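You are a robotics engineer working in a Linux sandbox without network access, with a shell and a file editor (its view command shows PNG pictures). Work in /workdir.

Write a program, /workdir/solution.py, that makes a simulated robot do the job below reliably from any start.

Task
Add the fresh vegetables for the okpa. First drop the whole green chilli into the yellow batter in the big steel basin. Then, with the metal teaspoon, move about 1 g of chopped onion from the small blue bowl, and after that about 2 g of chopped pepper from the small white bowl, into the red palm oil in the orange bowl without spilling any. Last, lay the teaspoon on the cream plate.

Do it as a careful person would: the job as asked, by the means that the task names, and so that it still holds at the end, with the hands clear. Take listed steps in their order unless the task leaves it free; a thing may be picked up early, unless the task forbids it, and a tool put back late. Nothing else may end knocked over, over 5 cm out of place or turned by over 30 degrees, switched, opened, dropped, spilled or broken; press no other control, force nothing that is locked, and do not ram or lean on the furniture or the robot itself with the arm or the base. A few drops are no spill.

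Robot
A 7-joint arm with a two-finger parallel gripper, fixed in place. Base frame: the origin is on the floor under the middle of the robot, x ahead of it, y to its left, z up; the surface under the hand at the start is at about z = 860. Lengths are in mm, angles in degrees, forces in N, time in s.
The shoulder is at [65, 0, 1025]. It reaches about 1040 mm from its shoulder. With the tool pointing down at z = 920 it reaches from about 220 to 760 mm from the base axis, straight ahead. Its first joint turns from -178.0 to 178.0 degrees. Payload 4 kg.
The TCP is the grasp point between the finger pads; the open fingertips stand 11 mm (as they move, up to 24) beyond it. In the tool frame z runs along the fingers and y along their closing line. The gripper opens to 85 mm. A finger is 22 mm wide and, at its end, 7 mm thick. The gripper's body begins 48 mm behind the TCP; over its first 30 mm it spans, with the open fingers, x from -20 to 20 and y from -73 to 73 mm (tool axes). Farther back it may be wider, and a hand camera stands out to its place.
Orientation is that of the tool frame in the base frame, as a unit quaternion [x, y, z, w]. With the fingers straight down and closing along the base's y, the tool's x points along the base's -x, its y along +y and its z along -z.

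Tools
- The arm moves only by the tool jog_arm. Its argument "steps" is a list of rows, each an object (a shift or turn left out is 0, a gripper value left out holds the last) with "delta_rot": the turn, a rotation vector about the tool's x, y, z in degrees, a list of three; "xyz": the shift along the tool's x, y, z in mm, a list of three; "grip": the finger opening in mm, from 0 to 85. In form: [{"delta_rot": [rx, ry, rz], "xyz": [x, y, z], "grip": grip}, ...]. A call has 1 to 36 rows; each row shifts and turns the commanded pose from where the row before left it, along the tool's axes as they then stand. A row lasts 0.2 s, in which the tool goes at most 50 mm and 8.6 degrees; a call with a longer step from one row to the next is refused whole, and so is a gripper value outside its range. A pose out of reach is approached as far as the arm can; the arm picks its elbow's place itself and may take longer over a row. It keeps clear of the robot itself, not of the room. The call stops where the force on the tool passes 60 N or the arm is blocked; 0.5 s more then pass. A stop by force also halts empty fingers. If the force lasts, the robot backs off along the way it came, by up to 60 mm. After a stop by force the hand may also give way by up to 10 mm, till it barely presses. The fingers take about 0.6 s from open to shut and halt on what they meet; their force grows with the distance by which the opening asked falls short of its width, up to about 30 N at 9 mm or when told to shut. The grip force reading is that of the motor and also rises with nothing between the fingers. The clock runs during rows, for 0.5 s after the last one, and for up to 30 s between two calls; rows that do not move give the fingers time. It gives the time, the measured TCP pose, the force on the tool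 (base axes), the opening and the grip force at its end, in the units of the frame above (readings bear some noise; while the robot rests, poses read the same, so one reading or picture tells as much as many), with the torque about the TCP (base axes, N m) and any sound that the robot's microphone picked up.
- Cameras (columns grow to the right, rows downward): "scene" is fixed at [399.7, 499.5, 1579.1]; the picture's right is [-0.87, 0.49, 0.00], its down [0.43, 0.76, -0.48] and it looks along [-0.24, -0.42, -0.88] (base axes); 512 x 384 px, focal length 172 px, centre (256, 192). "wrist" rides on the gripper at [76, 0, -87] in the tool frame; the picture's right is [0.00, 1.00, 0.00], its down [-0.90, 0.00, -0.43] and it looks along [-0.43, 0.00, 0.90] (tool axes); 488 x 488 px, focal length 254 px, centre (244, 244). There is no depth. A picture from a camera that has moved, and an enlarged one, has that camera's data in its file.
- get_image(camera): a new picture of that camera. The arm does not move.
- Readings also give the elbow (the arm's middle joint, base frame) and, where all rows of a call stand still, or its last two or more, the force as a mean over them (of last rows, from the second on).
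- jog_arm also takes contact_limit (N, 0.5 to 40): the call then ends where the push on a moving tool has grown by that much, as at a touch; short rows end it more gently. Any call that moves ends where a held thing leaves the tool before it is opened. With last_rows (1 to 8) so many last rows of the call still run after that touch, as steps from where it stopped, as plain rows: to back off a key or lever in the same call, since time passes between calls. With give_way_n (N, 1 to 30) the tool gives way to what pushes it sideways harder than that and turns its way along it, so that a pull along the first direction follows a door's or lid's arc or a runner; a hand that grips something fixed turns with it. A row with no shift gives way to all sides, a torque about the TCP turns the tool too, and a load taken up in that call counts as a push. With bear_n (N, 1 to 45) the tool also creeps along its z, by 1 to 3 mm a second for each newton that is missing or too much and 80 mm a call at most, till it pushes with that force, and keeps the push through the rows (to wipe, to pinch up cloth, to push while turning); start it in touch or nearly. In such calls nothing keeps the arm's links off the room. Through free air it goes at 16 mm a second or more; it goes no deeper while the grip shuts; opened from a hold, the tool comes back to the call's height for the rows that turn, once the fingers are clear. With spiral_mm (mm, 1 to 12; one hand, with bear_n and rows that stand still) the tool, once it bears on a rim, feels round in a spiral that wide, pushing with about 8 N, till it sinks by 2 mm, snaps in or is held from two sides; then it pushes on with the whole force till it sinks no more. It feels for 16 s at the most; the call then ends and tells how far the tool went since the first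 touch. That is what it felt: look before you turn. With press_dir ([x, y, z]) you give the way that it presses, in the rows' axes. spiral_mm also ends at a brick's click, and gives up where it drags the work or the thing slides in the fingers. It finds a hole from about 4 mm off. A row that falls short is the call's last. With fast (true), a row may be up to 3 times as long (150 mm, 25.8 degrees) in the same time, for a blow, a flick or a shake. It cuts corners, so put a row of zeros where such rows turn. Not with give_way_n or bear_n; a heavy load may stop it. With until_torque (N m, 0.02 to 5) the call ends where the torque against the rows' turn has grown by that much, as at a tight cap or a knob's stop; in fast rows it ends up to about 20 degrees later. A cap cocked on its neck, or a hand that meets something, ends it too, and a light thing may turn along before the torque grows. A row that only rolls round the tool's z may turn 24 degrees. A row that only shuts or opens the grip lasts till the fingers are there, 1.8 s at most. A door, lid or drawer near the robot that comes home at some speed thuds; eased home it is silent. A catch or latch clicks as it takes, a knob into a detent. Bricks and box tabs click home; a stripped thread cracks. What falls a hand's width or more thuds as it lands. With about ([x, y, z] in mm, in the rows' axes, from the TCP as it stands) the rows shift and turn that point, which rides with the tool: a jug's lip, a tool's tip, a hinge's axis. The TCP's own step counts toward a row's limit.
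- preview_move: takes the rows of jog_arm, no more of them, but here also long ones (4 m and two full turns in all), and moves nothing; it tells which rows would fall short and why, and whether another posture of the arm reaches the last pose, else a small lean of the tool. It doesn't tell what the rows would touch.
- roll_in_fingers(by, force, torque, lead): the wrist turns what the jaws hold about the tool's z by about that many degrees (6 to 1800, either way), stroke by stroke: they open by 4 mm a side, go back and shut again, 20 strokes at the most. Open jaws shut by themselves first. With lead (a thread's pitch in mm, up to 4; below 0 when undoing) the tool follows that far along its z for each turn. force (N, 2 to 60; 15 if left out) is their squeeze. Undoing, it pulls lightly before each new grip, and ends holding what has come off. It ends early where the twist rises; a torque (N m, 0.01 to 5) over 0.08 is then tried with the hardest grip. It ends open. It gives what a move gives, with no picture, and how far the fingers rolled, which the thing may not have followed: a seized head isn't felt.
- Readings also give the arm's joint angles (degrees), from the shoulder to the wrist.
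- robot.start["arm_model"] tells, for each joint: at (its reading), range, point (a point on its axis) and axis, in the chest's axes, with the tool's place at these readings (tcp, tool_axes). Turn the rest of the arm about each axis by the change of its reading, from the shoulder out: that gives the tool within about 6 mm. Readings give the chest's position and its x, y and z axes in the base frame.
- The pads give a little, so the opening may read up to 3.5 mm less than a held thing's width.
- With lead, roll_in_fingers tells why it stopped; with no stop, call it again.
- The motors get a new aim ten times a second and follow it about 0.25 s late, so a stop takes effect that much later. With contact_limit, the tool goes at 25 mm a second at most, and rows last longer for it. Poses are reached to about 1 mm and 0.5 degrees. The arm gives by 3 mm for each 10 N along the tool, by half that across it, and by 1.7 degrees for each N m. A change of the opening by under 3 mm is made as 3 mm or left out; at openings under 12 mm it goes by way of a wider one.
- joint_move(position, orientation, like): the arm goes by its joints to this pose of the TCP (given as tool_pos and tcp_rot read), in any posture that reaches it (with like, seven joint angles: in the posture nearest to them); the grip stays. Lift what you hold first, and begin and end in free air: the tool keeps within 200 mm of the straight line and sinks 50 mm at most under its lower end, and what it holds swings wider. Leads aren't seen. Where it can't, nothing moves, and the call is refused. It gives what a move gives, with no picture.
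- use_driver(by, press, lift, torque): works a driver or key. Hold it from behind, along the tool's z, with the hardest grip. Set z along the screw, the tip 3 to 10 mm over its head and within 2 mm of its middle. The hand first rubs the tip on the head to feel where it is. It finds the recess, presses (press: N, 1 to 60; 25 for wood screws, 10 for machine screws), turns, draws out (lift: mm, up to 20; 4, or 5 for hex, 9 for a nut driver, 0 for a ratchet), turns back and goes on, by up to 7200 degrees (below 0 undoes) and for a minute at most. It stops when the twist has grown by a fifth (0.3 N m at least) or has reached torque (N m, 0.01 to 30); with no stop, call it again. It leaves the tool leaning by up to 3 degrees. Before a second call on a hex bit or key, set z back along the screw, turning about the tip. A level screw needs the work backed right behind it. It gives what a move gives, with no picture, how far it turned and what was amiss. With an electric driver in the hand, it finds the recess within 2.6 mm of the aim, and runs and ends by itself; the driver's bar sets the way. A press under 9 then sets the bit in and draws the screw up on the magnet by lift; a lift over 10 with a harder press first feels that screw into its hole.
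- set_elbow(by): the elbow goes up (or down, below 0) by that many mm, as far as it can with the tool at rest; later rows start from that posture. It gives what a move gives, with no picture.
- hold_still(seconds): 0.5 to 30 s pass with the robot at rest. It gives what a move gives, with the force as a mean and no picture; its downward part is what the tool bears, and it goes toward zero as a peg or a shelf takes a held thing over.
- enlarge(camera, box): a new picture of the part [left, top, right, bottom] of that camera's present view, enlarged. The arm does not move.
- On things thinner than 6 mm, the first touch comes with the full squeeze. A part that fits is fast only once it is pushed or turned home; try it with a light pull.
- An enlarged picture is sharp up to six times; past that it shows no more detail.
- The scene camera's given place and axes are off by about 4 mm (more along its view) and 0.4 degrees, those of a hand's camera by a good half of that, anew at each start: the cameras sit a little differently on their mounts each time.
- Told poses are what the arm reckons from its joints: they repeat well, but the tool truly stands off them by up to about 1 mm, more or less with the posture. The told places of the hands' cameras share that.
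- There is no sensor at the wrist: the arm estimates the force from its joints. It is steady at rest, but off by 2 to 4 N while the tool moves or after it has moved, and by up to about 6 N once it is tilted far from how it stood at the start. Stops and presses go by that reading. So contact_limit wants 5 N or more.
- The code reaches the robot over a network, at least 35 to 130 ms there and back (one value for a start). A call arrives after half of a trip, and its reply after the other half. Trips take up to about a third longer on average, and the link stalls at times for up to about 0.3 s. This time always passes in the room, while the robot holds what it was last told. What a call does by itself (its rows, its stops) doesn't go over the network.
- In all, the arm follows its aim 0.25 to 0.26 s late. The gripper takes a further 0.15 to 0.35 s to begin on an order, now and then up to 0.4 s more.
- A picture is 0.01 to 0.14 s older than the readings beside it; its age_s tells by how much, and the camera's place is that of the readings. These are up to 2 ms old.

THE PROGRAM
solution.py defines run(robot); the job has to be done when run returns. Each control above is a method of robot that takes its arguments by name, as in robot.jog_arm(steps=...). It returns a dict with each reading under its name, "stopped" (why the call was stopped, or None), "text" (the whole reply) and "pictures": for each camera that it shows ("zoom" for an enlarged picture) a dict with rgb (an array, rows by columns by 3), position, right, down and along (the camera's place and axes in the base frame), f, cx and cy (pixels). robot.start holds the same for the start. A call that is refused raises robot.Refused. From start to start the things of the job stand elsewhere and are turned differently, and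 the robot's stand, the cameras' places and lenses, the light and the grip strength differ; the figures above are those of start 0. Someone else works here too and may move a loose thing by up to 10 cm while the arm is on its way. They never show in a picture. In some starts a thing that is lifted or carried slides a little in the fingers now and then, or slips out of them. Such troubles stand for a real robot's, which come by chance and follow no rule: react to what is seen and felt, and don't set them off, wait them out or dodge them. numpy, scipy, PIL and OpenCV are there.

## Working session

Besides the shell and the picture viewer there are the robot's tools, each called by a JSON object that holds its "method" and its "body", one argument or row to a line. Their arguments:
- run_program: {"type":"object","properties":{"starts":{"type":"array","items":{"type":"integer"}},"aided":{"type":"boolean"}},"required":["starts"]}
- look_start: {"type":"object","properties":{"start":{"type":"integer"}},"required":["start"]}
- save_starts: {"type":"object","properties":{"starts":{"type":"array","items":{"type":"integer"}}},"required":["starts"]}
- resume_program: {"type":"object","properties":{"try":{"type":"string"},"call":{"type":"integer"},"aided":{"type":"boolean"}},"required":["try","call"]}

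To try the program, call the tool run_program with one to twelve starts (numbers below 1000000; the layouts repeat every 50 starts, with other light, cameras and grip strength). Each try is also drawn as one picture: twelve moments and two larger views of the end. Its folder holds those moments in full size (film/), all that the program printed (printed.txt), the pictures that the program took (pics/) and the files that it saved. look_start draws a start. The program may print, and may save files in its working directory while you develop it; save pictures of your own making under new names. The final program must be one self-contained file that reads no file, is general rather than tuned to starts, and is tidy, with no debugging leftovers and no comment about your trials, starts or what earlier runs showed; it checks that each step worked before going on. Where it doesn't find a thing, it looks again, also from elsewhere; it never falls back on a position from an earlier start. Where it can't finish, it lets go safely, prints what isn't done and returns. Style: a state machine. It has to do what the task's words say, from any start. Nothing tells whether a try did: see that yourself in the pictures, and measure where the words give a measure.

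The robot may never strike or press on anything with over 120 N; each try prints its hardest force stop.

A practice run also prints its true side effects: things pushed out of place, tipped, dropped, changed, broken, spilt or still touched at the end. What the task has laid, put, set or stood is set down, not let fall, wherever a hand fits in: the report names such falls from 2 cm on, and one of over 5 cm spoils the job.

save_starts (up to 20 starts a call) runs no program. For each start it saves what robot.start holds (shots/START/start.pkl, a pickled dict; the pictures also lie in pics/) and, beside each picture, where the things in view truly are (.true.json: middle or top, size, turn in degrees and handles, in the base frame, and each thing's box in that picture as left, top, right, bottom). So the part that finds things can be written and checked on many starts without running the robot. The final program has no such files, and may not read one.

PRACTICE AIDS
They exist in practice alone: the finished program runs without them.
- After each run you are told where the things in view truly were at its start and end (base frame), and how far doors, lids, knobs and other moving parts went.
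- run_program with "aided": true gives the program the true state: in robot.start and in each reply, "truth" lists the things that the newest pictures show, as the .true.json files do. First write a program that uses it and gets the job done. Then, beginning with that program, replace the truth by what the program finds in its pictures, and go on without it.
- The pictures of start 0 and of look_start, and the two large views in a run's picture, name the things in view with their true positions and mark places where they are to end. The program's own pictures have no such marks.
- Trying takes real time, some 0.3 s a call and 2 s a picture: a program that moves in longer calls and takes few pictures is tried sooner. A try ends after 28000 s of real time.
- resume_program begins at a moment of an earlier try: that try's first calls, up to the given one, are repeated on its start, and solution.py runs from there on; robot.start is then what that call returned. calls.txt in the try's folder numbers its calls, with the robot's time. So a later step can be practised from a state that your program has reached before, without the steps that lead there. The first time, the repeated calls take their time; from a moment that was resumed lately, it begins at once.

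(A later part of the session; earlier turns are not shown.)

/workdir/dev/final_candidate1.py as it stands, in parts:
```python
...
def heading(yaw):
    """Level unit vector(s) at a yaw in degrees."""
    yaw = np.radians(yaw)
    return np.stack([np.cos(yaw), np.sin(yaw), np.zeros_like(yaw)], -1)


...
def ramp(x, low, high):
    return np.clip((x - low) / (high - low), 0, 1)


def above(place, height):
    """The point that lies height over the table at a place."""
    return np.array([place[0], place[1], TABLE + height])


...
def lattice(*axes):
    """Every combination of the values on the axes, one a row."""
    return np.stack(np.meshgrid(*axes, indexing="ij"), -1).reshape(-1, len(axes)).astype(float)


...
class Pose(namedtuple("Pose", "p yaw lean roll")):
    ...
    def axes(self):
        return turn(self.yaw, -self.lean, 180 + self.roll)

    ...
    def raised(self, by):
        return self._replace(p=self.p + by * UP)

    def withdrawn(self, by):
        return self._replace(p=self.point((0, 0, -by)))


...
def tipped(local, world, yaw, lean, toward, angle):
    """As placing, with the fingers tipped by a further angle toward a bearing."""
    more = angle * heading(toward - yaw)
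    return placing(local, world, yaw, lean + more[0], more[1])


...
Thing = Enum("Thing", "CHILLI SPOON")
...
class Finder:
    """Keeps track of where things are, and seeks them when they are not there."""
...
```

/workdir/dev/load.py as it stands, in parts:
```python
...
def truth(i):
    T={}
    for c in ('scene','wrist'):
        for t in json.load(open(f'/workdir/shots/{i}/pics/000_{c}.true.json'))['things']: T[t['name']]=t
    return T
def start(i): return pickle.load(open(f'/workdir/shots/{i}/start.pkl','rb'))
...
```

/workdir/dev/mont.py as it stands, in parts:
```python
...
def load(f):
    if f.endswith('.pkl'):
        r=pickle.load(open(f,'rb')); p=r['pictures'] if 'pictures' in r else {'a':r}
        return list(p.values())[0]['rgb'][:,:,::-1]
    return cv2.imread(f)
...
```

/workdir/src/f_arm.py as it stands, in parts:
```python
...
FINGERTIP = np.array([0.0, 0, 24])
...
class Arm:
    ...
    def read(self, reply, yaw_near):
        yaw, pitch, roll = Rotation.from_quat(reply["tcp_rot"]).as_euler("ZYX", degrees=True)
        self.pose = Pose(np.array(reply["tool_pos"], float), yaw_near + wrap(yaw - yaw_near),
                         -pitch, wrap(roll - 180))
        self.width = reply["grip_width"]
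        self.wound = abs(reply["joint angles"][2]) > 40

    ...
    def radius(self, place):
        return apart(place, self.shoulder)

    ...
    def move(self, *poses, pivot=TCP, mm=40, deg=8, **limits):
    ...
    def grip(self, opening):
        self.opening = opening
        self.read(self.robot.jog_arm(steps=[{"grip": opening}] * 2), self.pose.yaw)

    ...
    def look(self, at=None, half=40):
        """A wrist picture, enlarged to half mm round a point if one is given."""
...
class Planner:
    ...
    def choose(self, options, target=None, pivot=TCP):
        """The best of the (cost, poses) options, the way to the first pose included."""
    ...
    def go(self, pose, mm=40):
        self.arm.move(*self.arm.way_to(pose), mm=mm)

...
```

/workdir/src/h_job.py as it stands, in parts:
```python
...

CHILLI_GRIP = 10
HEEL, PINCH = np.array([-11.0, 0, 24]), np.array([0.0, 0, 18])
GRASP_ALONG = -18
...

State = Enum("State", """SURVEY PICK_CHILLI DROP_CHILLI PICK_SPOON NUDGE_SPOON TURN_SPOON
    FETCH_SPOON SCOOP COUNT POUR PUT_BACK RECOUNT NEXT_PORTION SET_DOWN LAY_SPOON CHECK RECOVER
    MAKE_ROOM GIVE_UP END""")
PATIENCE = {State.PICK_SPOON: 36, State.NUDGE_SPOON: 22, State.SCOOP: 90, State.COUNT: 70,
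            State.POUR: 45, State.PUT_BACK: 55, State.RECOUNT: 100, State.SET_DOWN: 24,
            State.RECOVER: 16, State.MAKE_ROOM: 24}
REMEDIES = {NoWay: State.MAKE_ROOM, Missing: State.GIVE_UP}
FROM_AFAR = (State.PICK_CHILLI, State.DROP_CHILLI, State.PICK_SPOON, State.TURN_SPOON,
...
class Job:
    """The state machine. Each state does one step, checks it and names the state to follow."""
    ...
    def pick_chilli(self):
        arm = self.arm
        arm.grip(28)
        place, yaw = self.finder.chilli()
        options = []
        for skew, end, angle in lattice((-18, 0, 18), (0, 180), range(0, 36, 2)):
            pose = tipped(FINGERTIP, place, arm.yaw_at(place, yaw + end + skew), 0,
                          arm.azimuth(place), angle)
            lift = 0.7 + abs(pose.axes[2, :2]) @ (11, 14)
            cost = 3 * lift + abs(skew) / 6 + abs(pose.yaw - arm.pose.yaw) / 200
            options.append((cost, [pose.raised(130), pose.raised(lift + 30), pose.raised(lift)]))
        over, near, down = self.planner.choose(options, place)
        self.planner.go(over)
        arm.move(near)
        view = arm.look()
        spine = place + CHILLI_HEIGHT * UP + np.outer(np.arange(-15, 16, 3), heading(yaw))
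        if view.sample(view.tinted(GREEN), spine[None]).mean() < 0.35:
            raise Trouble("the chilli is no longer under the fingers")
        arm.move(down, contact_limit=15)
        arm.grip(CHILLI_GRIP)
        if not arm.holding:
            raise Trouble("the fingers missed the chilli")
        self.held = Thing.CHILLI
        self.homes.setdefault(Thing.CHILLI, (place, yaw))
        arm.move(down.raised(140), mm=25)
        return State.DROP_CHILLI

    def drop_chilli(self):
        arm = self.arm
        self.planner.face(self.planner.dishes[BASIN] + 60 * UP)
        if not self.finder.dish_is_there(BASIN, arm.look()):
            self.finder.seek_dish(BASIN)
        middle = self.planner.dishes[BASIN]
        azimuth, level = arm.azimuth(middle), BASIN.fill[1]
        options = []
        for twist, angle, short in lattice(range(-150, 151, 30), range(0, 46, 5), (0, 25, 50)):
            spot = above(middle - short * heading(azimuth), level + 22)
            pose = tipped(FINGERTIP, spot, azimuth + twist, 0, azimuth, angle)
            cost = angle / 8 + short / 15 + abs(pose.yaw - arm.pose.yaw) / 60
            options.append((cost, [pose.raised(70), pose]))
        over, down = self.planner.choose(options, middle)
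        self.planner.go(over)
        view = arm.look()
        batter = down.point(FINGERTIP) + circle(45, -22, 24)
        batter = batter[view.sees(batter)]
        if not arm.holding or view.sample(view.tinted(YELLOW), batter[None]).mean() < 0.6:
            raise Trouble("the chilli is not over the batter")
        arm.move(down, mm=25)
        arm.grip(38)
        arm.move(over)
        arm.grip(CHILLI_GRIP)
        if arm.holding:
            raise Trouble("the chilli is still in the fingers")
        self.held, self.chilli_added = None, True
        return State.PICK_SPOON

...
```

```bash
cd /workdir; cat src/g_finder.py; sed -n 400,577p src/h_job.py; grep -n "def find_chilli" -A40 src/c_vision.py
```

```text
# ---------------------------------------------------------------- finding things

CLEAR_RIM, CLEAR_SPOON, CLEAR_HOLD, CLEAR_PROP = 0.6, 0.51, 0.5, 0.45


class Finder:
    """Keeps track of where things are, and seeks them when they are not there."""

    def __init__(self, arm, planner):
        self.arm, self.planner = arm, planner
        span = np.arange(-1140, 1141, 12)
        table = lattice(span, span, [TABLE])
        self.table = table[(arm.radius(table) > 150) & (arm.radius(table) < 1020)]
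        room = arm.look_from_room()
        self.middle = np.median([arm.azimuth(dish_places([room], dish, self.table)[0][0])
                                 for dish in DISHES])
        self.lies = {}

    def views_of(self, places, distance, inward=0):
        """Whole and enlarged pictures from over those of the places that the arm gets to."""
        arm, views = self.arm, []
        twist = 90 * np.sign(arm.pose.yaw - arm.azimuth(arm.pose.p))
        for place in places:
            with suppress(NoWay):
                self.planner.face(place, [arm.azimuth(place) + twist], distance)
                views += [arm.look(), arm.look(place - inward * heading(arm.azimuth(place)), 200)]
        return views

    def survey(self, offset=0):
        """Go over the whole table and note where the dishes stand."""
        arm = self.arm
        stops = self.middle + offset + np.array([-48, -16, 16, 48])
        if arm.azimuth(arm.pose.p) > self.middle:
            stops = stops[::-1]
        views = self.views_of([above(arm.shoulder + (520 + 4 * offset) * heading(stop), 0)
                               for stop in stops], 470, 150) + [arm.look_from_room()]
        for dish in DISHES:
            self.planner.dishes[dish] = find_dish(views, dish, self.table)[0]
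        return views

    def views_under(self, dish, place):
        """Pictures that look in under a dish's rim, on the side of a place."""
        middle, views = self.planner.dishes[dish], []
        for side in bearing(place - middle) + np.array([-45, 0, 45]):
            spot = middle + 0.8 * dish.wall[-1][0] * heading(side)
            with suppress(NoWay):
                self.planner.face(spot, None, 330, side + 180)
                views.append(self.arm.look(spot, 130))
        return views

    def outlooks(self, place, small=False):
        """Sets of pictures, from ever further afield, in which to seek a thing last seen there."""
        if place is not None:
            side = 90 * heading(self.arm.azimuth(place) + 90)
            yield self.views_of([place - side, place + side], 410)
            for dish, middle in self.planner.dishes.items():
                if small and apart(place, middle) < dish.wall[-1][0] + 110:
                    yield self.views_under(dish, place)
        yield self.survey()
        yield self.survey(16)

    def guesses(self, thing, views):
        """The few likeliest places and yaws of the chilli or the spoon within the arm's reach."""
        limit = 900 if thing is Thing.CHILLI else 720
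        within = self.table[self.arm.radius(self.table) < limit]
        if thing is Thing.CHILLI:
            found = [find for view in views for find in find_chillies(view)]
        else:
            found = find_spoons([view for view in views if view.pose], within, self.planner.dishes)
        kept = []
        for _, place, yaw in sorted(found, key=lambda find: find[0]):
            if self.arm.radius(place) < limit and all(apart(place, at) > 30 for at, _ in kept):
                kept.append((place, yaw))
        return kept[:4]

    def candidates(self, thing):
        """Places and yaws that are worth a close look, beginning where the thing last lay."""
        place = None
        if thing in self.lies:
            place, yaw = self.lies[thing]
            yield place, yaw
        for views in self.outlooks(place, small=True):
            yield from self.guesses(thing, views)

    def dish_is_there(self, dish, view):
        """Whether the picture shows the dish about where it stood; its place is then updated."""
        place, quality = fit_rim(view, dish, self.planner.dishes[dish])
        if quality > CLEAR_RIM:
            self.planner.dishes[dish] = place
        return quality > CLEAR_RIM

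    def seek_dish(self, dish):
        for views in self.outlooks(self.planner.dishes[dish]):
            place, quality = find_dish(views + [self.arm.look_from_room()], dish, self.table)
            if quality > CLEAR_RIM:
                self.planner.dishes[dish] = place
                return
        raise Missing(f"the {dish.name} was not found")

    def chilli(self):
        """The chilli's place and yaw, seen from close by."""
        arm = self.arm
        for guess, _ in self.candidates(Thing.CHILLI):
            with suppress(NoWay):
                self.planner.face(guess)
                found = find_chillies(arm.look(guess, 170))
                for misfit, place, yaw in sorted(found, key=lambda find: find[0]):
                    if misfit < 0.7 and arm.radius(place) < 900:
                        self.lies[Thing.CHILLI] = place, yaw
                        return place, yaw
        raise Missing("the chilli was not found")

    def spoon_lies_near(self, guess, yaw):
        """Whether a close look shows the spoon flat on the table there; its lie is then noted."""
        with suppress(NoWay):
            yaw, dishes = self.arm.yaw_at(guess, yaw), self.planner.dishes
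            edge = guess + spoon_outline(2)[0] @ turn(yaw).T
            covers = [middle for dish, middle in dishes.items()
                      if 0.3 < np.mean(apart(edge, middle) < dish.wall[-1][0])
                      and apart(edge, middle).min() > dish.wall[0][0]]
            if covers:
                self.planner.face(guess, None, 330, bearing(covers[0] - guess))
            else:
                self.planner.face(guess, [yaw])
            view = self.arm.look(guess, 90)
            place, yaw, _, quality = fit_spoon(view, guess, yaw, 12, dishes)
            if max(quality, fit_spoon(view, place, yaw, 4, dishes, FACE_DOWN)[-1]) > CLEAR_SPOON:
                self.lies[Thing.SPOON] = place, yaw
                return True
        return False

    def spoon(self):
        """The metal spoon's place and yaw on the table, seen from close by."""
        if any(self.spoon_lies_near(*guess) for guess in self.candidates(Thing.SPOON)):
            return self.lies[Thing.SPOON]
        raise Missing("the teaspoon was not found")

    def spoon_is_face_down(self):
        """Judged by the curve of its outline, which shows only from the sides."""
        place, yaw = self.lies[Thing.SPOON]
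        lead = 0
        for side in (-90, 90):
            with suppress(NoWay):
                self.planner.face(place, None, 330, yaw + side)
                view = self.arm.look(place, 90)
                down, up = (fit_spoon(view, place, yaw, 8, self.planner.dishes, lie)[-1]
                            for lie in (FACE_DOWN, FACE_UP))
                lead += down - up
        return lead > 0.06

    def propped_spoon(self):
        """The place, yaw and pitch of a fallen spoon, if it has come to rest on a dish."""
        place, yaw = self.lies[Thing.SPOON]
        if self.spoon_lies_near(place, yaw):
            return None
        for side in 80 * heading(self.arm.azimuth(place) + np.array([90, 0])):
            views = self.views_of([place - side, place + side], 350)
            for dish in DISHES:
                any(self.dish_is_there(dish, view) for view in views[::2])
            if any(self.spoon_lies_near(*guess) for guess in self.guesses(Thing.SPOON, views)):
                return None
            q, quality = find_propped_spoon(views[1::2], place, self.planner.dishes)
            if quality > CLEAR_PROP and (q[2] > TABLE + 2.5 or abs(q[4]) > 4):
                return q[:3], q[3], q[4]
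        return None
                          and self.load < min(self.wanted + self.slack, MOST_PIECES))
        return self.due()

    def emptyings(self, dish):
        """Ways to empty the spoon into a dish, the best first. It is tipped; what then stays on
        it is by turns rolled off sideways and wiped off on the rim."""
        radius, rim = dish.wall[-1]
        if not self.tippings:
            return [((5, rim + 20, 0), (-15, low + 2, 30), (-20, low, 48), (-20, height, pitch),
                     (-10, low + 50, 40))
                    for height, pitch in TIPPINGS for low in [40 if pitch > 70 else height - 8]]
        if self.tippings % 2:
            return [((25, rim + 30, 0), (25, rim + rise, 10, roll), (25, rim + rise + 5, 20, roll),
                     (25, rim + rise, 10, roll), (25, 115, 0))
                    for rise in (25, 40, 60) for roll in (70, -70)]
        low = rim - 2 - self.tippings / 2
        return [((5, rim + 20, 0), (16 - radius, rim + 6, pitch), (14 - radius, low, pitch),
                 (-radius, low, pitch), (-radius, low, pitch), (-radius, rim + 12, pitch))
                for pitch in (34, 42)]

    def tip_out(self, dish):
        ways = [((15, 115, CARRY_PITCH), *way, (15, 115, 0)) for way in self.emptyings(dish)]
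        way = self.approach(dish, lambda yaw: enumerate(ways))
        if way:
            self.tipped_into = dish
            self.steer(dish, way[:3], mm=15, deg=5)
            self.steer(dish, way[3:])
            self.tippings += 1
        return self.due()

    def pour(self):
        return self.tip_out(OIL_BOWL)

    def put_back(self):
        return self.tip_out(self.source)

    def recount(self):
        """See what is still on the spoon after a tipping."""
        seen, _ = self.pieces_on_spoon()
        self.unload(self.tipped_into, max(round(seen), int(seen > TRACE)))
        if not self.load or self.tippings > 6:
            self.stuck = max(self.stuck + seen, 0)
            self.load = self.tippings = 0
        return self.due()

    def unload(self, dish, left):
        """Note that the load has gone into a dish, but for so many pieces."""
        if dish is OIL_BOWL:
            self.added[self.source] += (self.load or 0) - left
        self.load, self.tipped_into = left, None

    def next_portion(self):
        self.portions.pop(0)
        self.tracks = []
        return self.due()

    # ---- letting go

    def release(self, down):
        """Lower what is held to that pose, let go of it and draw the hand away."""
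        arm = self.arm
        arm.lower(down.raised(max(TABLE + 0.7 - down.point(HEEL)[2], 0)))
        arm.grip(arm.width + 14)
        self.held = None
        self.planner.carry(None)
        arm.move(arm.pose.raised(30), mm=10)
        arm.move(arm.pose.raised(90))

    def set_down(self):
        """Put what is held back where it lay, so that it can be taken afresh."""
        arm = self.arm
        place, yaw = self.homes[self.held]

        def down(yaw):
            if self.held is Thing.CHILLI:
                return tipped(FINGERTIP, above(place, 8), yaw, 0, arm.azimuth(place), 12)
            return self.spoon_poses(place, [(SPOON_TIP[0], SPOON_TIP[2] + 2, 0)], yaw)[0]

        downs = [down(arm.yaw_at(place, yaw + skew)) for skew in (0, -15, 15, -30, 30, 180)]
        over, near = self.planner.choose([(rank, [pose.raised(110), pose.raised(25)])
                                          for rank, pose in enumerate(downs)])
        self.planner.go(over, 30)
        arm.move(near, mm=25)
        if self.held is Thing.SPOON:
            self.follow_spoon(arm.look())
        self.finder.lies[self.held] = place, near.yaw
        self.release(down(near.yaw))
        return self.due()

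    def lay_spoon(self):
        tip, height = SPOON_TIP[0], SPOON_TIP[2] + SPOON_ON_PLATE + 3
        way = (tip, 120, 0), (tip, 60, 0), (tip, height + 12, 0)
        if not self.approach(PLATE, lambda yaw: [(0, way)]):
            return State.LAY_SPOON
        self.release(*self.spoon_poses(self.planner.dishes[PLATE], [(tip, height, 0)], self.yaw,
                                       self.tilt))
        return State.CHECK

    def check(self):
        """See that the spoon lies on the plate, from one side after another."""
        arm, plate = self.arm, self.planner.dishes[PLATE]
        sides = self.yaw + np.array([0, -30, 30]) + 50 * (self.visits[State.CHECK] - 1)
        self.planner.face(plate, [arm.yaw_at(plate, side) for side in sides])
        view = arm.look(plate, 125)
        place, *_, quality = fit_spoon(view, plate + SPOON_ON_PLATE * UP, self.yaw, 14)
        self.spoon_laid = (quality > 0.4 and self.finder.dish_is_there(PLATE, view)
                           and apart(place, self.planner.dishes[PLATE]) < 30)
        return State.END if self.spoon_laid or self.visits[State.CHECK] > 2 else State.CHECK

    # ---- when things go wrong

    def dish_under(self, point):
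        return next((dish for dish, place in self.planner.dishes.items()
                     if apart(point, place) < dish.wall[-1][0]), None)

    def note_fall(self):
        """What was held has slipped out of the fingers: note where it and its load have gone."""
        pose = self.arm.pose
        self.finder.lies[self.held] = above(pose.point(FINGERTIP), 0), pose.yaw
        if self.held is Thing.CHILLI:
            self.chilli_added = apart(pose.point(FINGERTIP), self.planner.dishes[BASIN]) < 100
        else:
            dish = self.dish_under(pose.point(self.planner.hold.hollow))
            self.load_fell |= self.load != 0 and dish not in (self.source, OIL_BOWL)
            self.unload(dish, 0)
            self.spoon_fell, self.side_unknown, self.tippings = True, True, 0
        self.held = None
        self.planner.carry(None)

    def recover(self):
        """Feel what is still in the fingers, and rise clear."""
        arm = self.arm
        arm.rest()
        if self.held and not arm.holding:
            self.note_fall()
        if not self.held:
            arm.grip(max(arm.width, 26))
        if arm.pose.p[2] < TABLE + 150:
            lean = self.planner.hold.lean - CARRY_PITCH if self.planner.hold else arm.pose.lean
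            with suppress(NoWay):
                arm.move(arm.pose.raised(30), mm=10)
                arm.move(arm.pose._replace(p=above(arm.pose.p, 180), lean=lean), mm=20, deg=5)
        return self.due()

    def make_room(self):
        """The arm has no way to go on: give up the load, or else the posture or the hold."""
        self.recover()
        if self.load is None or self.load and self.load_fits:
            self.load, self.load_fits = self.load or 1, False
        else:
            self.hampered = not self.arm.wound
            self.arm.straighten()
        return self.due()

    def give_up(self):
        """Put the load back and set down what is held, with two tries for each."""
        for step in (self.put_back, self.put_back, self.set_down, self.set_down):
            with suppress(Trouble, self.arm.robot.Refused):
                if self.recover() is State.RECOUNT:
                    self.recount()
                if self.held and (self.load != 0 or step == self.set_down):
                    step()
        return State.END

    def report(self):
        for portion in PORTIONS:
            grams = self.added[portion.source] * portion.piece_grams
            print(f"{portion.name}: about {grams:.2f} g of {portion.grams:g} g in the oil")
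        undone = ["the chilli is not in the batter"] * (not self.chilli_added)
        undone += [f"the {portion.name} is not all in the oil" for portion in self.portions]
        undone += ["the teaspoon was not seen on the plate"] * (not self.spoon_laid)
        undone += ["a piece is stuck on the teaspoon"] * int(self.stuck > TRACE)
        undone += ["a spoonful fell with the teaspoon"] * bool(self.load_fell)
        print("Not done: " + "; ".join(undone) if undone else "Done.")


def run(robot):
    Job(robot).run()
184:def find_chillies(view):
185-    """Each green patch of the chilli's shape, as (misfit, place, yaw)."""
186-    mask = (view.tinted(GREEN) > 0.3).astype(np.uint8)
187-    mask = cv2.morphologyEx(mask, cv2.MORPH_CLOSE, np.ones((3, 3)))
188-    count, labels, stats, _ = cv2.connectedComponentsWithStats(mask)
189-    found = []
190-    for label in range(1, count):
191-        if stats[label, cv2.CC_STAT_AREA] < 12:
192-            continue
193-        rays = view.rays(np.argwhere(labels == label)[:, ::-1] + 0.5)
194-        if rays[:, 2].max() > -0.3:
195-            continue
196-        points = view.eye + rays * (TABLE + CHILLI_HEIGHT - view.eye[2]) / rays[:, 2:]
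197-        spread, axes = np.linalg.eigh(np.cov(points[:, :2].T))
198-        width, length = 3.5 * np.sqrt(np.maximum(spread, 1e-3))
199-        hue = np.median(view.hsv[labels == label, 0])
200-        misfit = np.linalg.norm([np.log(length / 61) / 0.35, np.log(width / 16) / 0.7,
201-                                 (hue - 99) / 25])
202-        if misfit < 1:
203-            found.append((misfit, above(points.mean(0), 0), bearing(axes[:, 1])))
204-    return found
205-
206-
207-def spoon_score(view, outline, origins, axes, blur):
208-    """How well the spoon's outline shows, for each of its poses."""
209-    points, ways = (np.einsum("nij,kj->nki", axes, part) for part in outline)
210-    return view.edges(origins[:, None] + points, ways, blur * view.scale(origins[0])).mean(1)
211-
212-
213-def spoon_guesses(view, places, count):
214-    """Places and yaws, in the area of the given places, where the spoon may lie."""
215-    places = places[view.sees(places)]
216-    if not len(places):
217-        return []
218-    cell = 2.0
219-    xs, ys = (np.arange(low - 80, high + 80, cell)
220-              for low, high in zip(places.min(0)[:2], places.max(0)[:2]))
221-    ground = lattice(xs, ys, [places[0, 2] + 9]).reshape(len(xs), len(ys), 3)
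222-    plan, seen = view.sample(view.rgb, ground), view.sees(ground)
223-    light = np.log(plan.min(-1).astype(np.float32) + 20)
224-    shine = np.clip(light - cv2.GaussianBlur(light, (0, 0), 9), -0.3, 0.3)
```

```bash
cd /workdir; python - <<'E'
import json,glob,numpy as np,pickle
for s in range(35):
    T={}
    for f in glob.glob(f'shots/{s}/pics/*.true.json'):
        d=json.load(open(f)); d=d if isinstance(d,list) else d.get('things')
        for t in d: T[t['name']]=t
    st=pickle.load(open(f'shots/{s}/start.pkl','rb'))
    sh=np.array(st["arm_model"]["point"][0])*(1,1,0)+st["chest position"]
    if 'chilli pepper' not in T: continue
    c=T['chilli pepper']; d=np.array(c['centre'])-sh; az=np.degrees(np.arctan2(d[1],d[0]))
    b=np.array(T['steel basin']['centre'])-c['centre']
    print(s,round(np.hypot(*d[:2])),round((c['yaw']-az+90)%180-90),c['size'],c['centre'],'basin',round(np.hypot(*b[:2])),round((np.degrees(np.arctan2(b[1],b[0]))-az+180)%360-180), sh.round())
E
cat dev/load.py; cat dev/build.sh; ls dev | tr '\n' ' '; grep -c PICK_CHILLI runs/12[0-4]_start*/printed.txt | grep -v ':0'
```

```text
0 638 -83 [75.0, 15.0, 16.0] [284.0, 597.0, 866.0] basin 402 -85 [  60.    0. 1025.]
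1 482 57 [75.0, 15.0, 16.0] [442.0, 294.0, 866.0] basin 493 -80 [  60.   -0. 1025.]
2 471 -52 [75.0, 15.0, 16.0] [297.0, 407.0, 866.0] basin 406 -24 [  60.    0. 1025.]
3 441 62 [75.0, 15.0, 16.0] [305.0, 367.0, 866.0] basin 387 -38 [  60.   -0. 1025.]
4 716 72 [75.0, 15.0, 16.0] [449.0, 601.0, 866.0] basin 249 -83 [  60.    0. 1025.]
5 737 45 [75.0, 15.0, 16.0] [261.0, 709.0, 866.0] basin 320 -84 [  60.    0. 1025.]
6 688 40 [75.0, 15.0, 16.0] [427.0, 582.0, 866.0] basin 261 -78 [  60.    0. 1025.]
7 661 11 [75.0, 15.0, 16.0] [328.0, 604.0, 866.0] basin 387 -78 [  60.    0. 1025.]
8 538 46 [75.0, 15.0, 16.0] [162.0, 528.0, 866.0] basin 436 -62 [  60.    0. 1025.]
9 649 38 [75.0, 15.0, 16.0] [253.0, 620.0, 866.0] basin 353 -82 [  60.    0. 1025.]
10 643 51 [75.0, 15.0, 16.0] [193.0, 629.0, 866.0] basin 484 -86 [  60.    0. 1025.]
11 702 70 [75.0, 15.0, 16.0] [199.0, 688.0, 866.0] basin 478 -85 [  60.   -0. 1025.]
12 656 -41 [75.0, 15.0, 16.0] [137.0, 652.0, 866.0] basin 460 -79 [  60.    0. 1025.]
13 524 -12 [75.0, 15.0, 16.0] [526.0, 239.0, 866.0] basin 431 -64 [  60.    0. 1025.]
14 643 -69 [75.0, 15.0, 16.0] [384.0, 555.0, 866.0] basin 255 -25 [  60.   -0. 1025.]
15 608 76 [75.0, 15.0, 16.0] [492.0, 428.0, 866.0] basin 251 15 [  60.   -0. 1025.]
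16 682 71 [75.0, 15.0, 16.0] [293.0, 641.0, 866.0] basin 355 -66 [  60.    0. 1025.]
17 518 -45 [75.0, 15.0, 16.0] [533.0, -212.0, 866.0] basin 432 -42 [  60.    0. 1025.]
18 721 -51 [75.0, 15.0, 16.0] [175.0, 712.0, 866.0] basin 403 -86 [  60.    0. 1025.]
19 649 63 [75.0, 15.0, 16.0] [430.0, 533.0, 866.0] basin 236 -31 [  60.    0. 1025.]
20 668 68 [75.0, 15.0, 16.0] [232.0, 645.0, 866.0] basin 389 -75 [  60.    0. 1025.]
22 761 -52 [75.0, 15.0, 16.0] [394.0, 684.0, 866.0] basin 258 -84 [  60.    0. 1025.]
23 697 -63 [75.0, 15.0, 16.0] [305.0, 653.0, 866.0] basin 311 -65 [  60.    0. 1025.]
24 553 42 [75.0, 15.0, 16.0] [288.0, 504.0, 866.0] basin 371 -36 [  60.    0. 1025.]
25 647 66 [75.0, 15.0, 16.0] [194.0, 633.0, 866.0] basin 413 -88 [  60.    0. 1025.]
26 491 -73 [75.0, 15.0, 16.0] [466.0, 276.0, 866.0] basin 436 -72 [  60.    0. 1025.]
27 765 57 [75.0, 15.0, 16.0] [339.0, 712.0, 866.0] basin 305 -85 [  60.   -0. 1025.]
28 613 62 [75.0, 15.0, 16.0] [243.0, 585.0, 866.0] basin 434 -66 [  60.   -0. 1025.]
29 640 -63 [75.0, 15.0, 16.0] [421.0, 528.0, 866.0] basin 257 -31 [  60.    0. 1025.]
30 489 -45 [75.0, 15.0, 16.0] [481.0, 248.0, 866.0] basin 394 -64 [  60.    0. 1025.]
31 689 -53 [75.0, 15.0, 16.0] [737.0, 127.0, 866.0] basin 220 -86 [  60.    0. 1025.]
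32 648 62 [75.0, 15.0, 16.0] [155.0, 641.0, 866.0] basin 454 -80 [  60.   -0. 1025.]
33 556 -8 [75.0, 15.0, 16.0] [343.0, 478.0, 866.0] basin 329 -57 [  60.    0. 1025.]
34 739 -51 [75.0, 15.0, 16.0] [384.0, 664.0, 866.0] basin 267 -73 [  60.    0. 1025.]
import glob,pickle,json,time,sys
for _f in sorted(glob.glob('/workdir/src/[a-z]_*.py')): exec(compile(open(_f).read(),_f,'exec'))
np.set_printoptions(suppress=True,linewidth=200)
def truth(i):
    T={}
    for c in ('scene','wrist'):
        for t in json.load(open(f'/workdir/shots/{i}/pics/000_{c}.true.json'))['things']: T[t['name']]=t
    return T
def start(i): return pickle.load(open(f'/workdir/shots/{i}/start.pkl','rb'))
def topose(p,q):
    y,pi,r=Rotation.from_quat(q).as_euler('ZYX',degrees=True); return Pose(np.array(p,float),y,-pi,wrap(r-180))
def mount_of(run):
    import os
    if os.path.exists(run+'/mount.pkl'): return Mount(*pickle.load(open(run+'/mount.pkl','rb')))
    s=start(int(run.rstrip('/').split('start')[-1])); return fit_mount(s['pictures']['wrist'],topose(s['tool_pos'],s['tcp_rot']))
def shots(run,tags=None):
    """the pictures of a run: dicts with view, truth, tag, pose"""
    out=[]; m=mount_of(run)
    pngs=[f for f in sorted(glob.glob(run+'/pics/*.png'),key=lambda f:int(f.split('/')[-1].split('_')[0])) if '/000_' not in f]
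    for f,g in zip(pngs,sorted(glob.glob(run+'/v*.pkl'),key=lambda f:int(f.split('/v')[-1][:-4]))):
        d=pickle.load(open(g,'rb'))
        if tags and d['tag'] not in tags: continue
        d['pic']['rgb']=cv2.imread(f)[...,::-1]; d['file']=f; d['n']=int(g.split('/v')[-1][:-4])
        d['pose']=topose(d['p'],d['q']); d['zoom']='zoom' in f; d['scene']='scene' in f
        d['view']=View(d['pic']) if d['scene'] else View(d['pic'],d['pose'],m); d['T']={t['name']:t for t in d['truth'] or []}
        d['R']=d['pose'].axes; d['p']=np.array(d['p']); out.append(d)
    return out
def sheet(tiles,cols,name='dev/m.png'):
    tiles=list(tiles)
    while len(tiles)%cols: tiles.append(tiles[0]*0)
    cv2.imwrite(name,np.vstack([np.hstack(tiles[i:i+cols]) for i in range(0,len(tiles),cols)]))
#!/bin/bash
cd /workdir; cat src/[a-z]_*.py "$@" > solution.py; python -c "compile(open('solution.py').read(),'s','exec')" && wc -l solution.py
all.sh base.py build.sh c1.py c2.py c3.py cnt.py collect.py drop.py ds.py e1.py e5.py ev.py exp1.py exp2.py exp3.py exp4.py final_candidate1.py fit.py ft.py g1.py h1.py h10.py h11.py h2.py h3.py h4.py h5.py h6.py h7.py h8.py h9.py harness.py hooks.py kin.py l1.py l2.py l3.py l4.py lab.py label.py lib.py load.py m.png m0.png m1.png m2.png mass.py mkw.py mont.py mv.py net.py ov0.png ov1.png ov2.png overview.py p1.py p2.py p3.py p4.py p5.py p6.py q1.py q2.py q3.py q4.py queue.txt rect.py res1.py res10.py res11.py res12.py res13.py res14.py res15.py res16.py res17.py res2.py res3.py res4.py res5.py res5b.py res5c.py res6.py res7.py res8.py res9.py seq.py show.py slips.py src_bak1 src_bak2 stats.py story.sh syn.py t1.py t103.py t104.py t104_17.pkl t104_18.pkl t105.py t125.py t2.py t3.py t4.py t5.py t6.py t7.py t8.py t9.py tall.py trace.py u1.py u2.py v1.py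 v2.py v3.py v4.py v5.py weigh.py zc.py zs.py runs/124_start40/printed.txt:8
```

```bash
cd /workdir; cp -r src dev/src_bak3; python - <<'E'
p='src/h_job.py'; s=open(p).read()
s=s.replace('''CHILLI_GRIP = 10
''','''CHILLI_GRIP, MOST_ROLL = 10, 12
''')
s=s.replace('''State = Enum("State", """SURVEY PICK_CHILLI DROP_CHILLI PICK_SPOON NUDGE_SPOON TURN_SPOON
    FETCH_SPOON SCOOP COUNT POUR PUT_BACK RECOUNT NEXT_PORTION SET_DOWN LAY_SPOON CHECK RECOVER
    MAKE_ROOM GIVE_UP END""")
PATIENCE = {State.PICK_SPOON: 36, State.NUDGE_SPOON: 22, State.SCOOP: 90, State.COUNT: 70,
            State.POUR: 45, State.PUT_BACK: 55, State.RECOUNT: 100, State.SET_DOWN: 24,
            State.RECOVER: 16, State.MAKE_ROOM: 24}
''','''State = Enum("State", """SURVEY PICK_CHILLI RAKE_CHILLI DROP_CHILLI PICK_SPOON NUDGE_SPOON
    TURN_SPOON FETCH_SPOON SCOOP COUNT POUR PUT_BACK RECOUNT NEXT_PORTION SET_DOWN LAY_SPOON CHECK
    RECOVER MAKE_ROOM GIVE_UP END""")
PATIENCE = {State.PICK_CHILLI: 13, State.PICK_SPOON: 36, State.NUDGE_SPOON: 22, State.SCOOP: 90,
            State.COUNT: 70, State.POUR: 45, State.PUT_BACK: 55, State.RECOUNT: 100,
            State.SET_DOWN: 24, State.RECOVER: 24, State.MAKE_ROOM: 24}
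''')
s=s.replace('''        over, near, down = self.planner.choose(options, place)
        self.planner.go(over)
        arm.move(near)
        view = arm.look()
        spine =''','''        may_rake = self.visits[State.RAKE_CHILLI] < 0.6 * self.visits[State.PICK_CHILLI]
        if may_rake:
            options = [option for option in options if abs(option[1][0].roll) < MOST_ROLL]
        try:
            over, near, down = self.planner.choose(options, place)
        except NoWay:
            if may_rake:
                return State.RAKE_CHILLI
            raise
        self.planner.go(over)
        arm.move(near)
        view = arm.look()
        spine =''')
s=s.replace('''    def drop_chilli(self):
''','''    def rake_chilli(self):
        """Draw one end of the chilli toward the robot. One that lies far out and crosswise is
        reached only with the hand rolled, and the outer finger then passes over it."""
        arm = self.arm
        place, yaw = self.finder.lies[Thing.CHILLI]
        options = []
        for end, veer, twist, angle in lattice((-16, 16), (-30, 0, 30), (-30, 0, 30),
                                               range(0, 46, 3)):
            spot = place + end * heading(yaw)
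            azimuth = arm.azimuth(spot)
            out = heading(azimuth + veer)
            pose = tipped(HEEL, spot + 22 * out, azimuth + twist, 0, azimuth, angle)
            down = pose.raised(2.5 + 7 * abs(pose.axes[2, 1]))
            drawn = down._replace(p=down.p - 55 * out)
            cost = (arm.radius(spot) - arm.radius(place) + angle + abs(veer) + abs(twist)) / 5
            options.append((cost, [down.withdrawn(130), down.withdrawn(25), down, drawn,
                                   drawn._replace(p=drawn.p + 10 * out).raised(20),
                                   drawn.raised(130)]))
        over, near, down, drawn, *away = self.planner.choose(options, place)
        arm.grip(0)
        self.planner.go(over)
        arm.move(near)
        arm.move(down, drawn, contact_limit=15)
        arm.move(*away, mm=25)
        return State.PICK_CHILLI

    def drop_chilli(self):
''')
s=s.replace('''                return tipped(FINGERTIP, above(place, 8), yaw, 0, arm.azimuth(place), 12)
''','''                return tipped(FINGERTIP, above(place, 8), yaw, 0, arm.azimuth(place),
                              32 * ramp(arm.radius(place), 640, 840))
''')
open(p,'w').write(s)
E
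cat > dev/res18.py <<'E'

def _stop(s): 
    t=SPY.truth.get('chilli pepper'); print('chilli added',s.chilli_added,dict((k.name,v) for k,v in s.visits.items())); return State.END
Job.pick_spoon=_stop
_ch=Finder.chilli
def _ch2(s):
    p,y=_ch(s); t=SPY.truth.get('chilli pepper'); print('chilli r %.0f rel %.0f'%(s.arm.radius(p),(y-s.arm.azimuth(p)+90)%180-90),t and (t['centre'],t['yaw'],t['tilt'])); return p,y
Finder.chilli=_ch2
E
dev/build.sh dev/hooks.py dev/trace.py dev/res18.py; awk 'length>100' src/*.py
```

```text
1896 solution.py
```

{"method": "run_program", "body": {
  "starts": [40,90,140],
  "aided": true
}}

```text
start 40: the program ran to its end; ended at 196 s after 136 calls; force stops 0; side effects: none; picture: runs/125_start40/film.png
truly, at the start (base frame, mm): chilli pepper middle [503.0, 698.0, 866.0], turned 158.0 degrees; steel basin middle [672.0, 561.0, 910.0], turned -45.0 degrees; teaspoon middle [305.0, 253.0, 867.0], turned 99.0 degrees; blue bowl middle [344.0, 542.0, 884.0], turned 171.0 degrees; orange bowl middle [594.0, 255.0, 893.0], turned -45.0 degrees; white bowl middle [462.0, 356.0, 884.0], turned 135.0 degrees; cream plate middle [668.0, -63.0, 879.0], turned 58.0 degrees
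truly, at the end (base frame, mm): chilli pepper middle [515.0, 669.0, 866.0], turned -119.0 degrees; steel basin middle [672.0, 561.0, 910.0], turned -45.0 degrees; teaspoon middle [305.0, 253.0, 867.0], turned 99.0 degrees; blue bowl middle [344.0, 542.0, 884.0], turned 171.0 degrees; orange bowl middle [594.0, 255.0, 893.0], turned -45.0 degrees; white bowl middle [462.0, 356.0, 884.0], turned 135.0 degrees; cream plate middle [668.0, -63.0, 879.0], turned 58.0 degrees
truly, parts that move: top counter drawer slides from 0 (shut) to 475 (open) mm: 0 at the start, 0 to 0 on the way, 0 at the end
chilli r 828 rel -79 ([503.0, 698.0, 866.0], 158.0, 28)
chilli r 819 rel -19 ([504.0, 680.0, 866.0], -144.0, 31)
chilli r 816 rel 5 ([515.0, 669.0, 866.0], -119.0, 31)
PICK_CHILLI: no clear way was found
chilli r 816 rel 5 ([515.0, 669.0, 866.0], -119.0, 31)
RAKE_CHILLI: no clear way was found
chilli r 816 rel 5 ([515.0, 669.0, 866.0], -119.0, 31)
PICK_CHILLI: no clear way was found
chilli r 815 rel 5 ([515.0, 669.0, 866.0], -119.0, 31)
RAKE_CHILLI: no clear way was found
chilli r 815 rel 5 ([515.0, 669.0, 866.0], -119.0, 31)
RAKE_CHILLI: no clear way was found
chilli r 815 rel 5 ([515.0, 669.0, 866.0], -119.0, 31)
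PICK_CHILLI: no clear way was found
chilli r 815 rel 5 ([515.0, 669.0, 866.0], -119.0, 31)
RAKE_CHILLI: no clear way was found
chilli r 816 rel 5 ([515.0, 669.0, 866.0], -119.0, 31)
PICK_CHILLI: no clear way was found
chilli r 816 rel 5 ([515.0, 669.0, 866.0], -119.0, 31)
RAKE_CHILLI: no clear way was found
chilli r 815 rel 5 ([515.0, 669.0, 866.0], -119.0, 31)
RAKE_CHILLI: no clear way was found
chilli r 816 rel 5 ([515.0, 669.0, 866.0], -119.0, 31)
PICK_CHILLI: no clear way was found
onion: about 0.00 g of 1 g in the oil
pepper: about 0.00 g of 2 g in the oil
Not done: the chilli is not in the batter; the onion is not all in the oil; the pepper is not all in the oil; the teaspoon was not seen on the plate

start 90: the program ran to its end; ended at 178 s after 134 calls; force stops 0; side effects: none; picture: runs/125_start90/film.png
truly, at the start (base frame, mm): chilli pepper middle [504.0, 698.0, 866.0], turned 158.0 degrees; steel basin middle [672.0, 561.0, 910.0], turned -45.0 degrees; teaspoon middle [305.0, 252.0, 867.0], turned 99.0 degrees; blue bowl middle [344.0, 542.0, 884.0], turned 171.0 degrees; orange bowl middle [594.0, 255.0, 893.0], turned -45.0 degrees; white bowl middle [462.0, 356.0, 884.0], turned 135.0 degrees; cream plate middle [668.0, -64.0, 879.0], turned 58.0 degrees
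truly, at the end (base frame, mm): chilli pepper middle [504.0, 683.0, 866.0], turned -152.0 degrees; steel basin middle [672.0, 561.0, 910.0], turned -45.0 degrees; teaspoon middle [305.0, 252.0, 867.0], turned 99.0 degrees; blue bowl middle [344.0, 542.0, 884.0], turned 171.0 degrees; orange bowl middle [594.0, 255.0, 893.0], turned -45.0 degrees; white bowl middle [462.0, 356.0, 884.0], turned 135.0 degrees; cream plate middle [668.0, -64.0, 879.0], turned 58.0 degrees
chilli r 830 rel -80 ([504.0, 698.0, 866.0], 158.0, 28)
chilli r 821 rel -29 ([504.0, 683.0, 866.0], -152.0, 28)
RAKE_CHILLI: no clear way was found
chilli r 821 rel -29 ([504.0, 683.0, 866.0], -152.0, 28)
PICK_CHILLI: no clear way was found
chilli r 821 rel -29 ([504.0, 683.0, 866.0], -152.0, 28)
RAKE_CHILLI: no clear way was found
chilli r 821 rel -29 ([504.0, 683.0, 866.0], -152.0, 28)
PICK_CHILLI: no clear way was found
chilli r 821 rel -29 ([504.0, 683.0, 866.0], -152.0, 28)
RAKE_CHILLI: no clear way was found
chilli r 821 rel -29 ([504.0, 683.0, 866.0], -152.0, 28)
RAKE_CHILLI: no clear way was found
chilli r 821 rel -29 ([504.0, 683.0, 866.0], -152.0, 28)
PICK_CHILLI: no clear way was found
chilli r 820 rel -29 ([504.0, 683.0, 866.0], -152.0, 28)
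RAKE_CHILLI: no clear way was found
chilli r 821 rel -29 ([504.0, 683.0, 866.0], -152.0, 28)
PICK_CHILLI: no clear way was found
chilli r 821 rel -29 ([504.0, 683.0, 866.0], -152.0, 28)
RAKE_CHILLI: no clear way was found
chilli r 821 rel -29 ([504.0, 683.0, 866.0], -152.0, 28)
RAKE_CHILLI: no clear way was found
chilli r 822 rel -29 ([504.0, 683.0, 866.0], -152.0, 28)
PICK_CHILLI: no clear way was found
onion: about 0.00 g of 1 g in the oil
pepper: about 0.00 g of 2 g in the oil
Not done: the chilli is not in the batter; the onion is not all in the oil; the pepper is not all in the oil; the teaspoon was not seen on the plate

start 140: the program ran to its end; ended at 190 s after 138 calls; force stops 0; side effects: none; picture: runs/125_start140/film.png
truly, at the start (base frame, mm): chilli pepper middle [503.0, 698.0, 866.0], turned 158.0 degrees; steel basin middle [672.0, 561.0, 910.0], turned -45.0 degrees; teaspoon middle [305.0, 253.0, 867.0], turned 99.0 degrees; blue bowl middle [344.0, 542.0, 884.0], turned 171.0 degrees; orange bowl middle [594.0, 255.0, 893.0], turned -45.0 degrees; white bowl middle [462.0, 356.0, 884.0], turned 135.0 degrees; cream plate middle [668.0, -63.0, 879.0], turned 58.0 degrees
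truly, at the end (base frame, mm): chilli pepper middle [508.0, 653.0, 866.0], turned -143.0 degrees; steel basin middle [672.0, 561.0, 910.0], turned -45.0 degrees; teaspoon middle [305.0, 253.0, 867.0], turned 99.0 degrees; blue bowl middle [344.0, 542.0, 884.0], turned 171.0 degrees; orange bowl middle [594.0, 255.0, 893.0], turned -45.0 degrees; white bowl middle [462.0, 356.0, 884.0], turned 135.0 degrees; cream plate middle [668.0, -63.0, 879.0], turned 58.0 degrees
truly, parts that move: top counter drawer slides from 0 (shut) to 475 (open) mm: 0 at the start, 0 to 0 on the way, 0 at the end
chilli r 827 rel -80 ([503.0, 698.0, 866.0], 158.0, 28)
chilli r 807 rel -28 ([502.0, 668.0, 866.0], -152.0, 31)
chilli r 799 rel -19 ([508.0, 653.0, 866.0], -143.0, 31)
PICK_CHILLI: no clear way was found
chilli r 798 rel -18 ([508.0, 653.0, 866.0], -143.0, 31)
RAKE_CHILLI: no clear way was found
chilli r 798 rel -19 ([508.0, 653.0, 866.0], -143.0, 31)
PICK_CHILLI: no clear way was found
chilli r 799 rel -18 ([508.0, 653.0, 866.0], -143.0, 31)
RAKE_CHILLI: no clear way was found
chilli r 798 rel -18 ([508.0, 653.0, 866.0], -143.0, 31)
RAKE_CHILLI: no clear way was found
chilli r 798 rel -18 ([508.0, 653.0, 866.0], -143.0, 31)
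PICK_CHILLI: no clear way was found
chilli r 798 rel -18 ([508.0, 653.0, 866.0], -143.0, 31)
RAKE_CHILLI: no clear way was found
chilli r 799 rel -19 ([508.0, 653.0, 866.0], -143.0, 31)
PICK_CHILLI: no clear way was found
chilli r 799 rel -18 ([508.0, 653.0, 866.0], -143.0, 31)
RAKE_CHILLI: no clear way was found
chilli r 799 rel -19 ([508.0, 653.0, 866.0], -143.0, 31)
RAKE_CHILLI: no clear way was found
chilli r 798 rel -18 ([508.0, 653.0, 866.0], -143.0, 31)
PICK_CHILLI: no clear way was found
onion: about 0.00 g of 1 g in the oil
pepper: about 0.00 g of 2 g in the oil
Not done: the chilli is not in the batter; the onion is not all in the oil; the pepper is not all in the oil; the teaspoon was not seen on the plate
```

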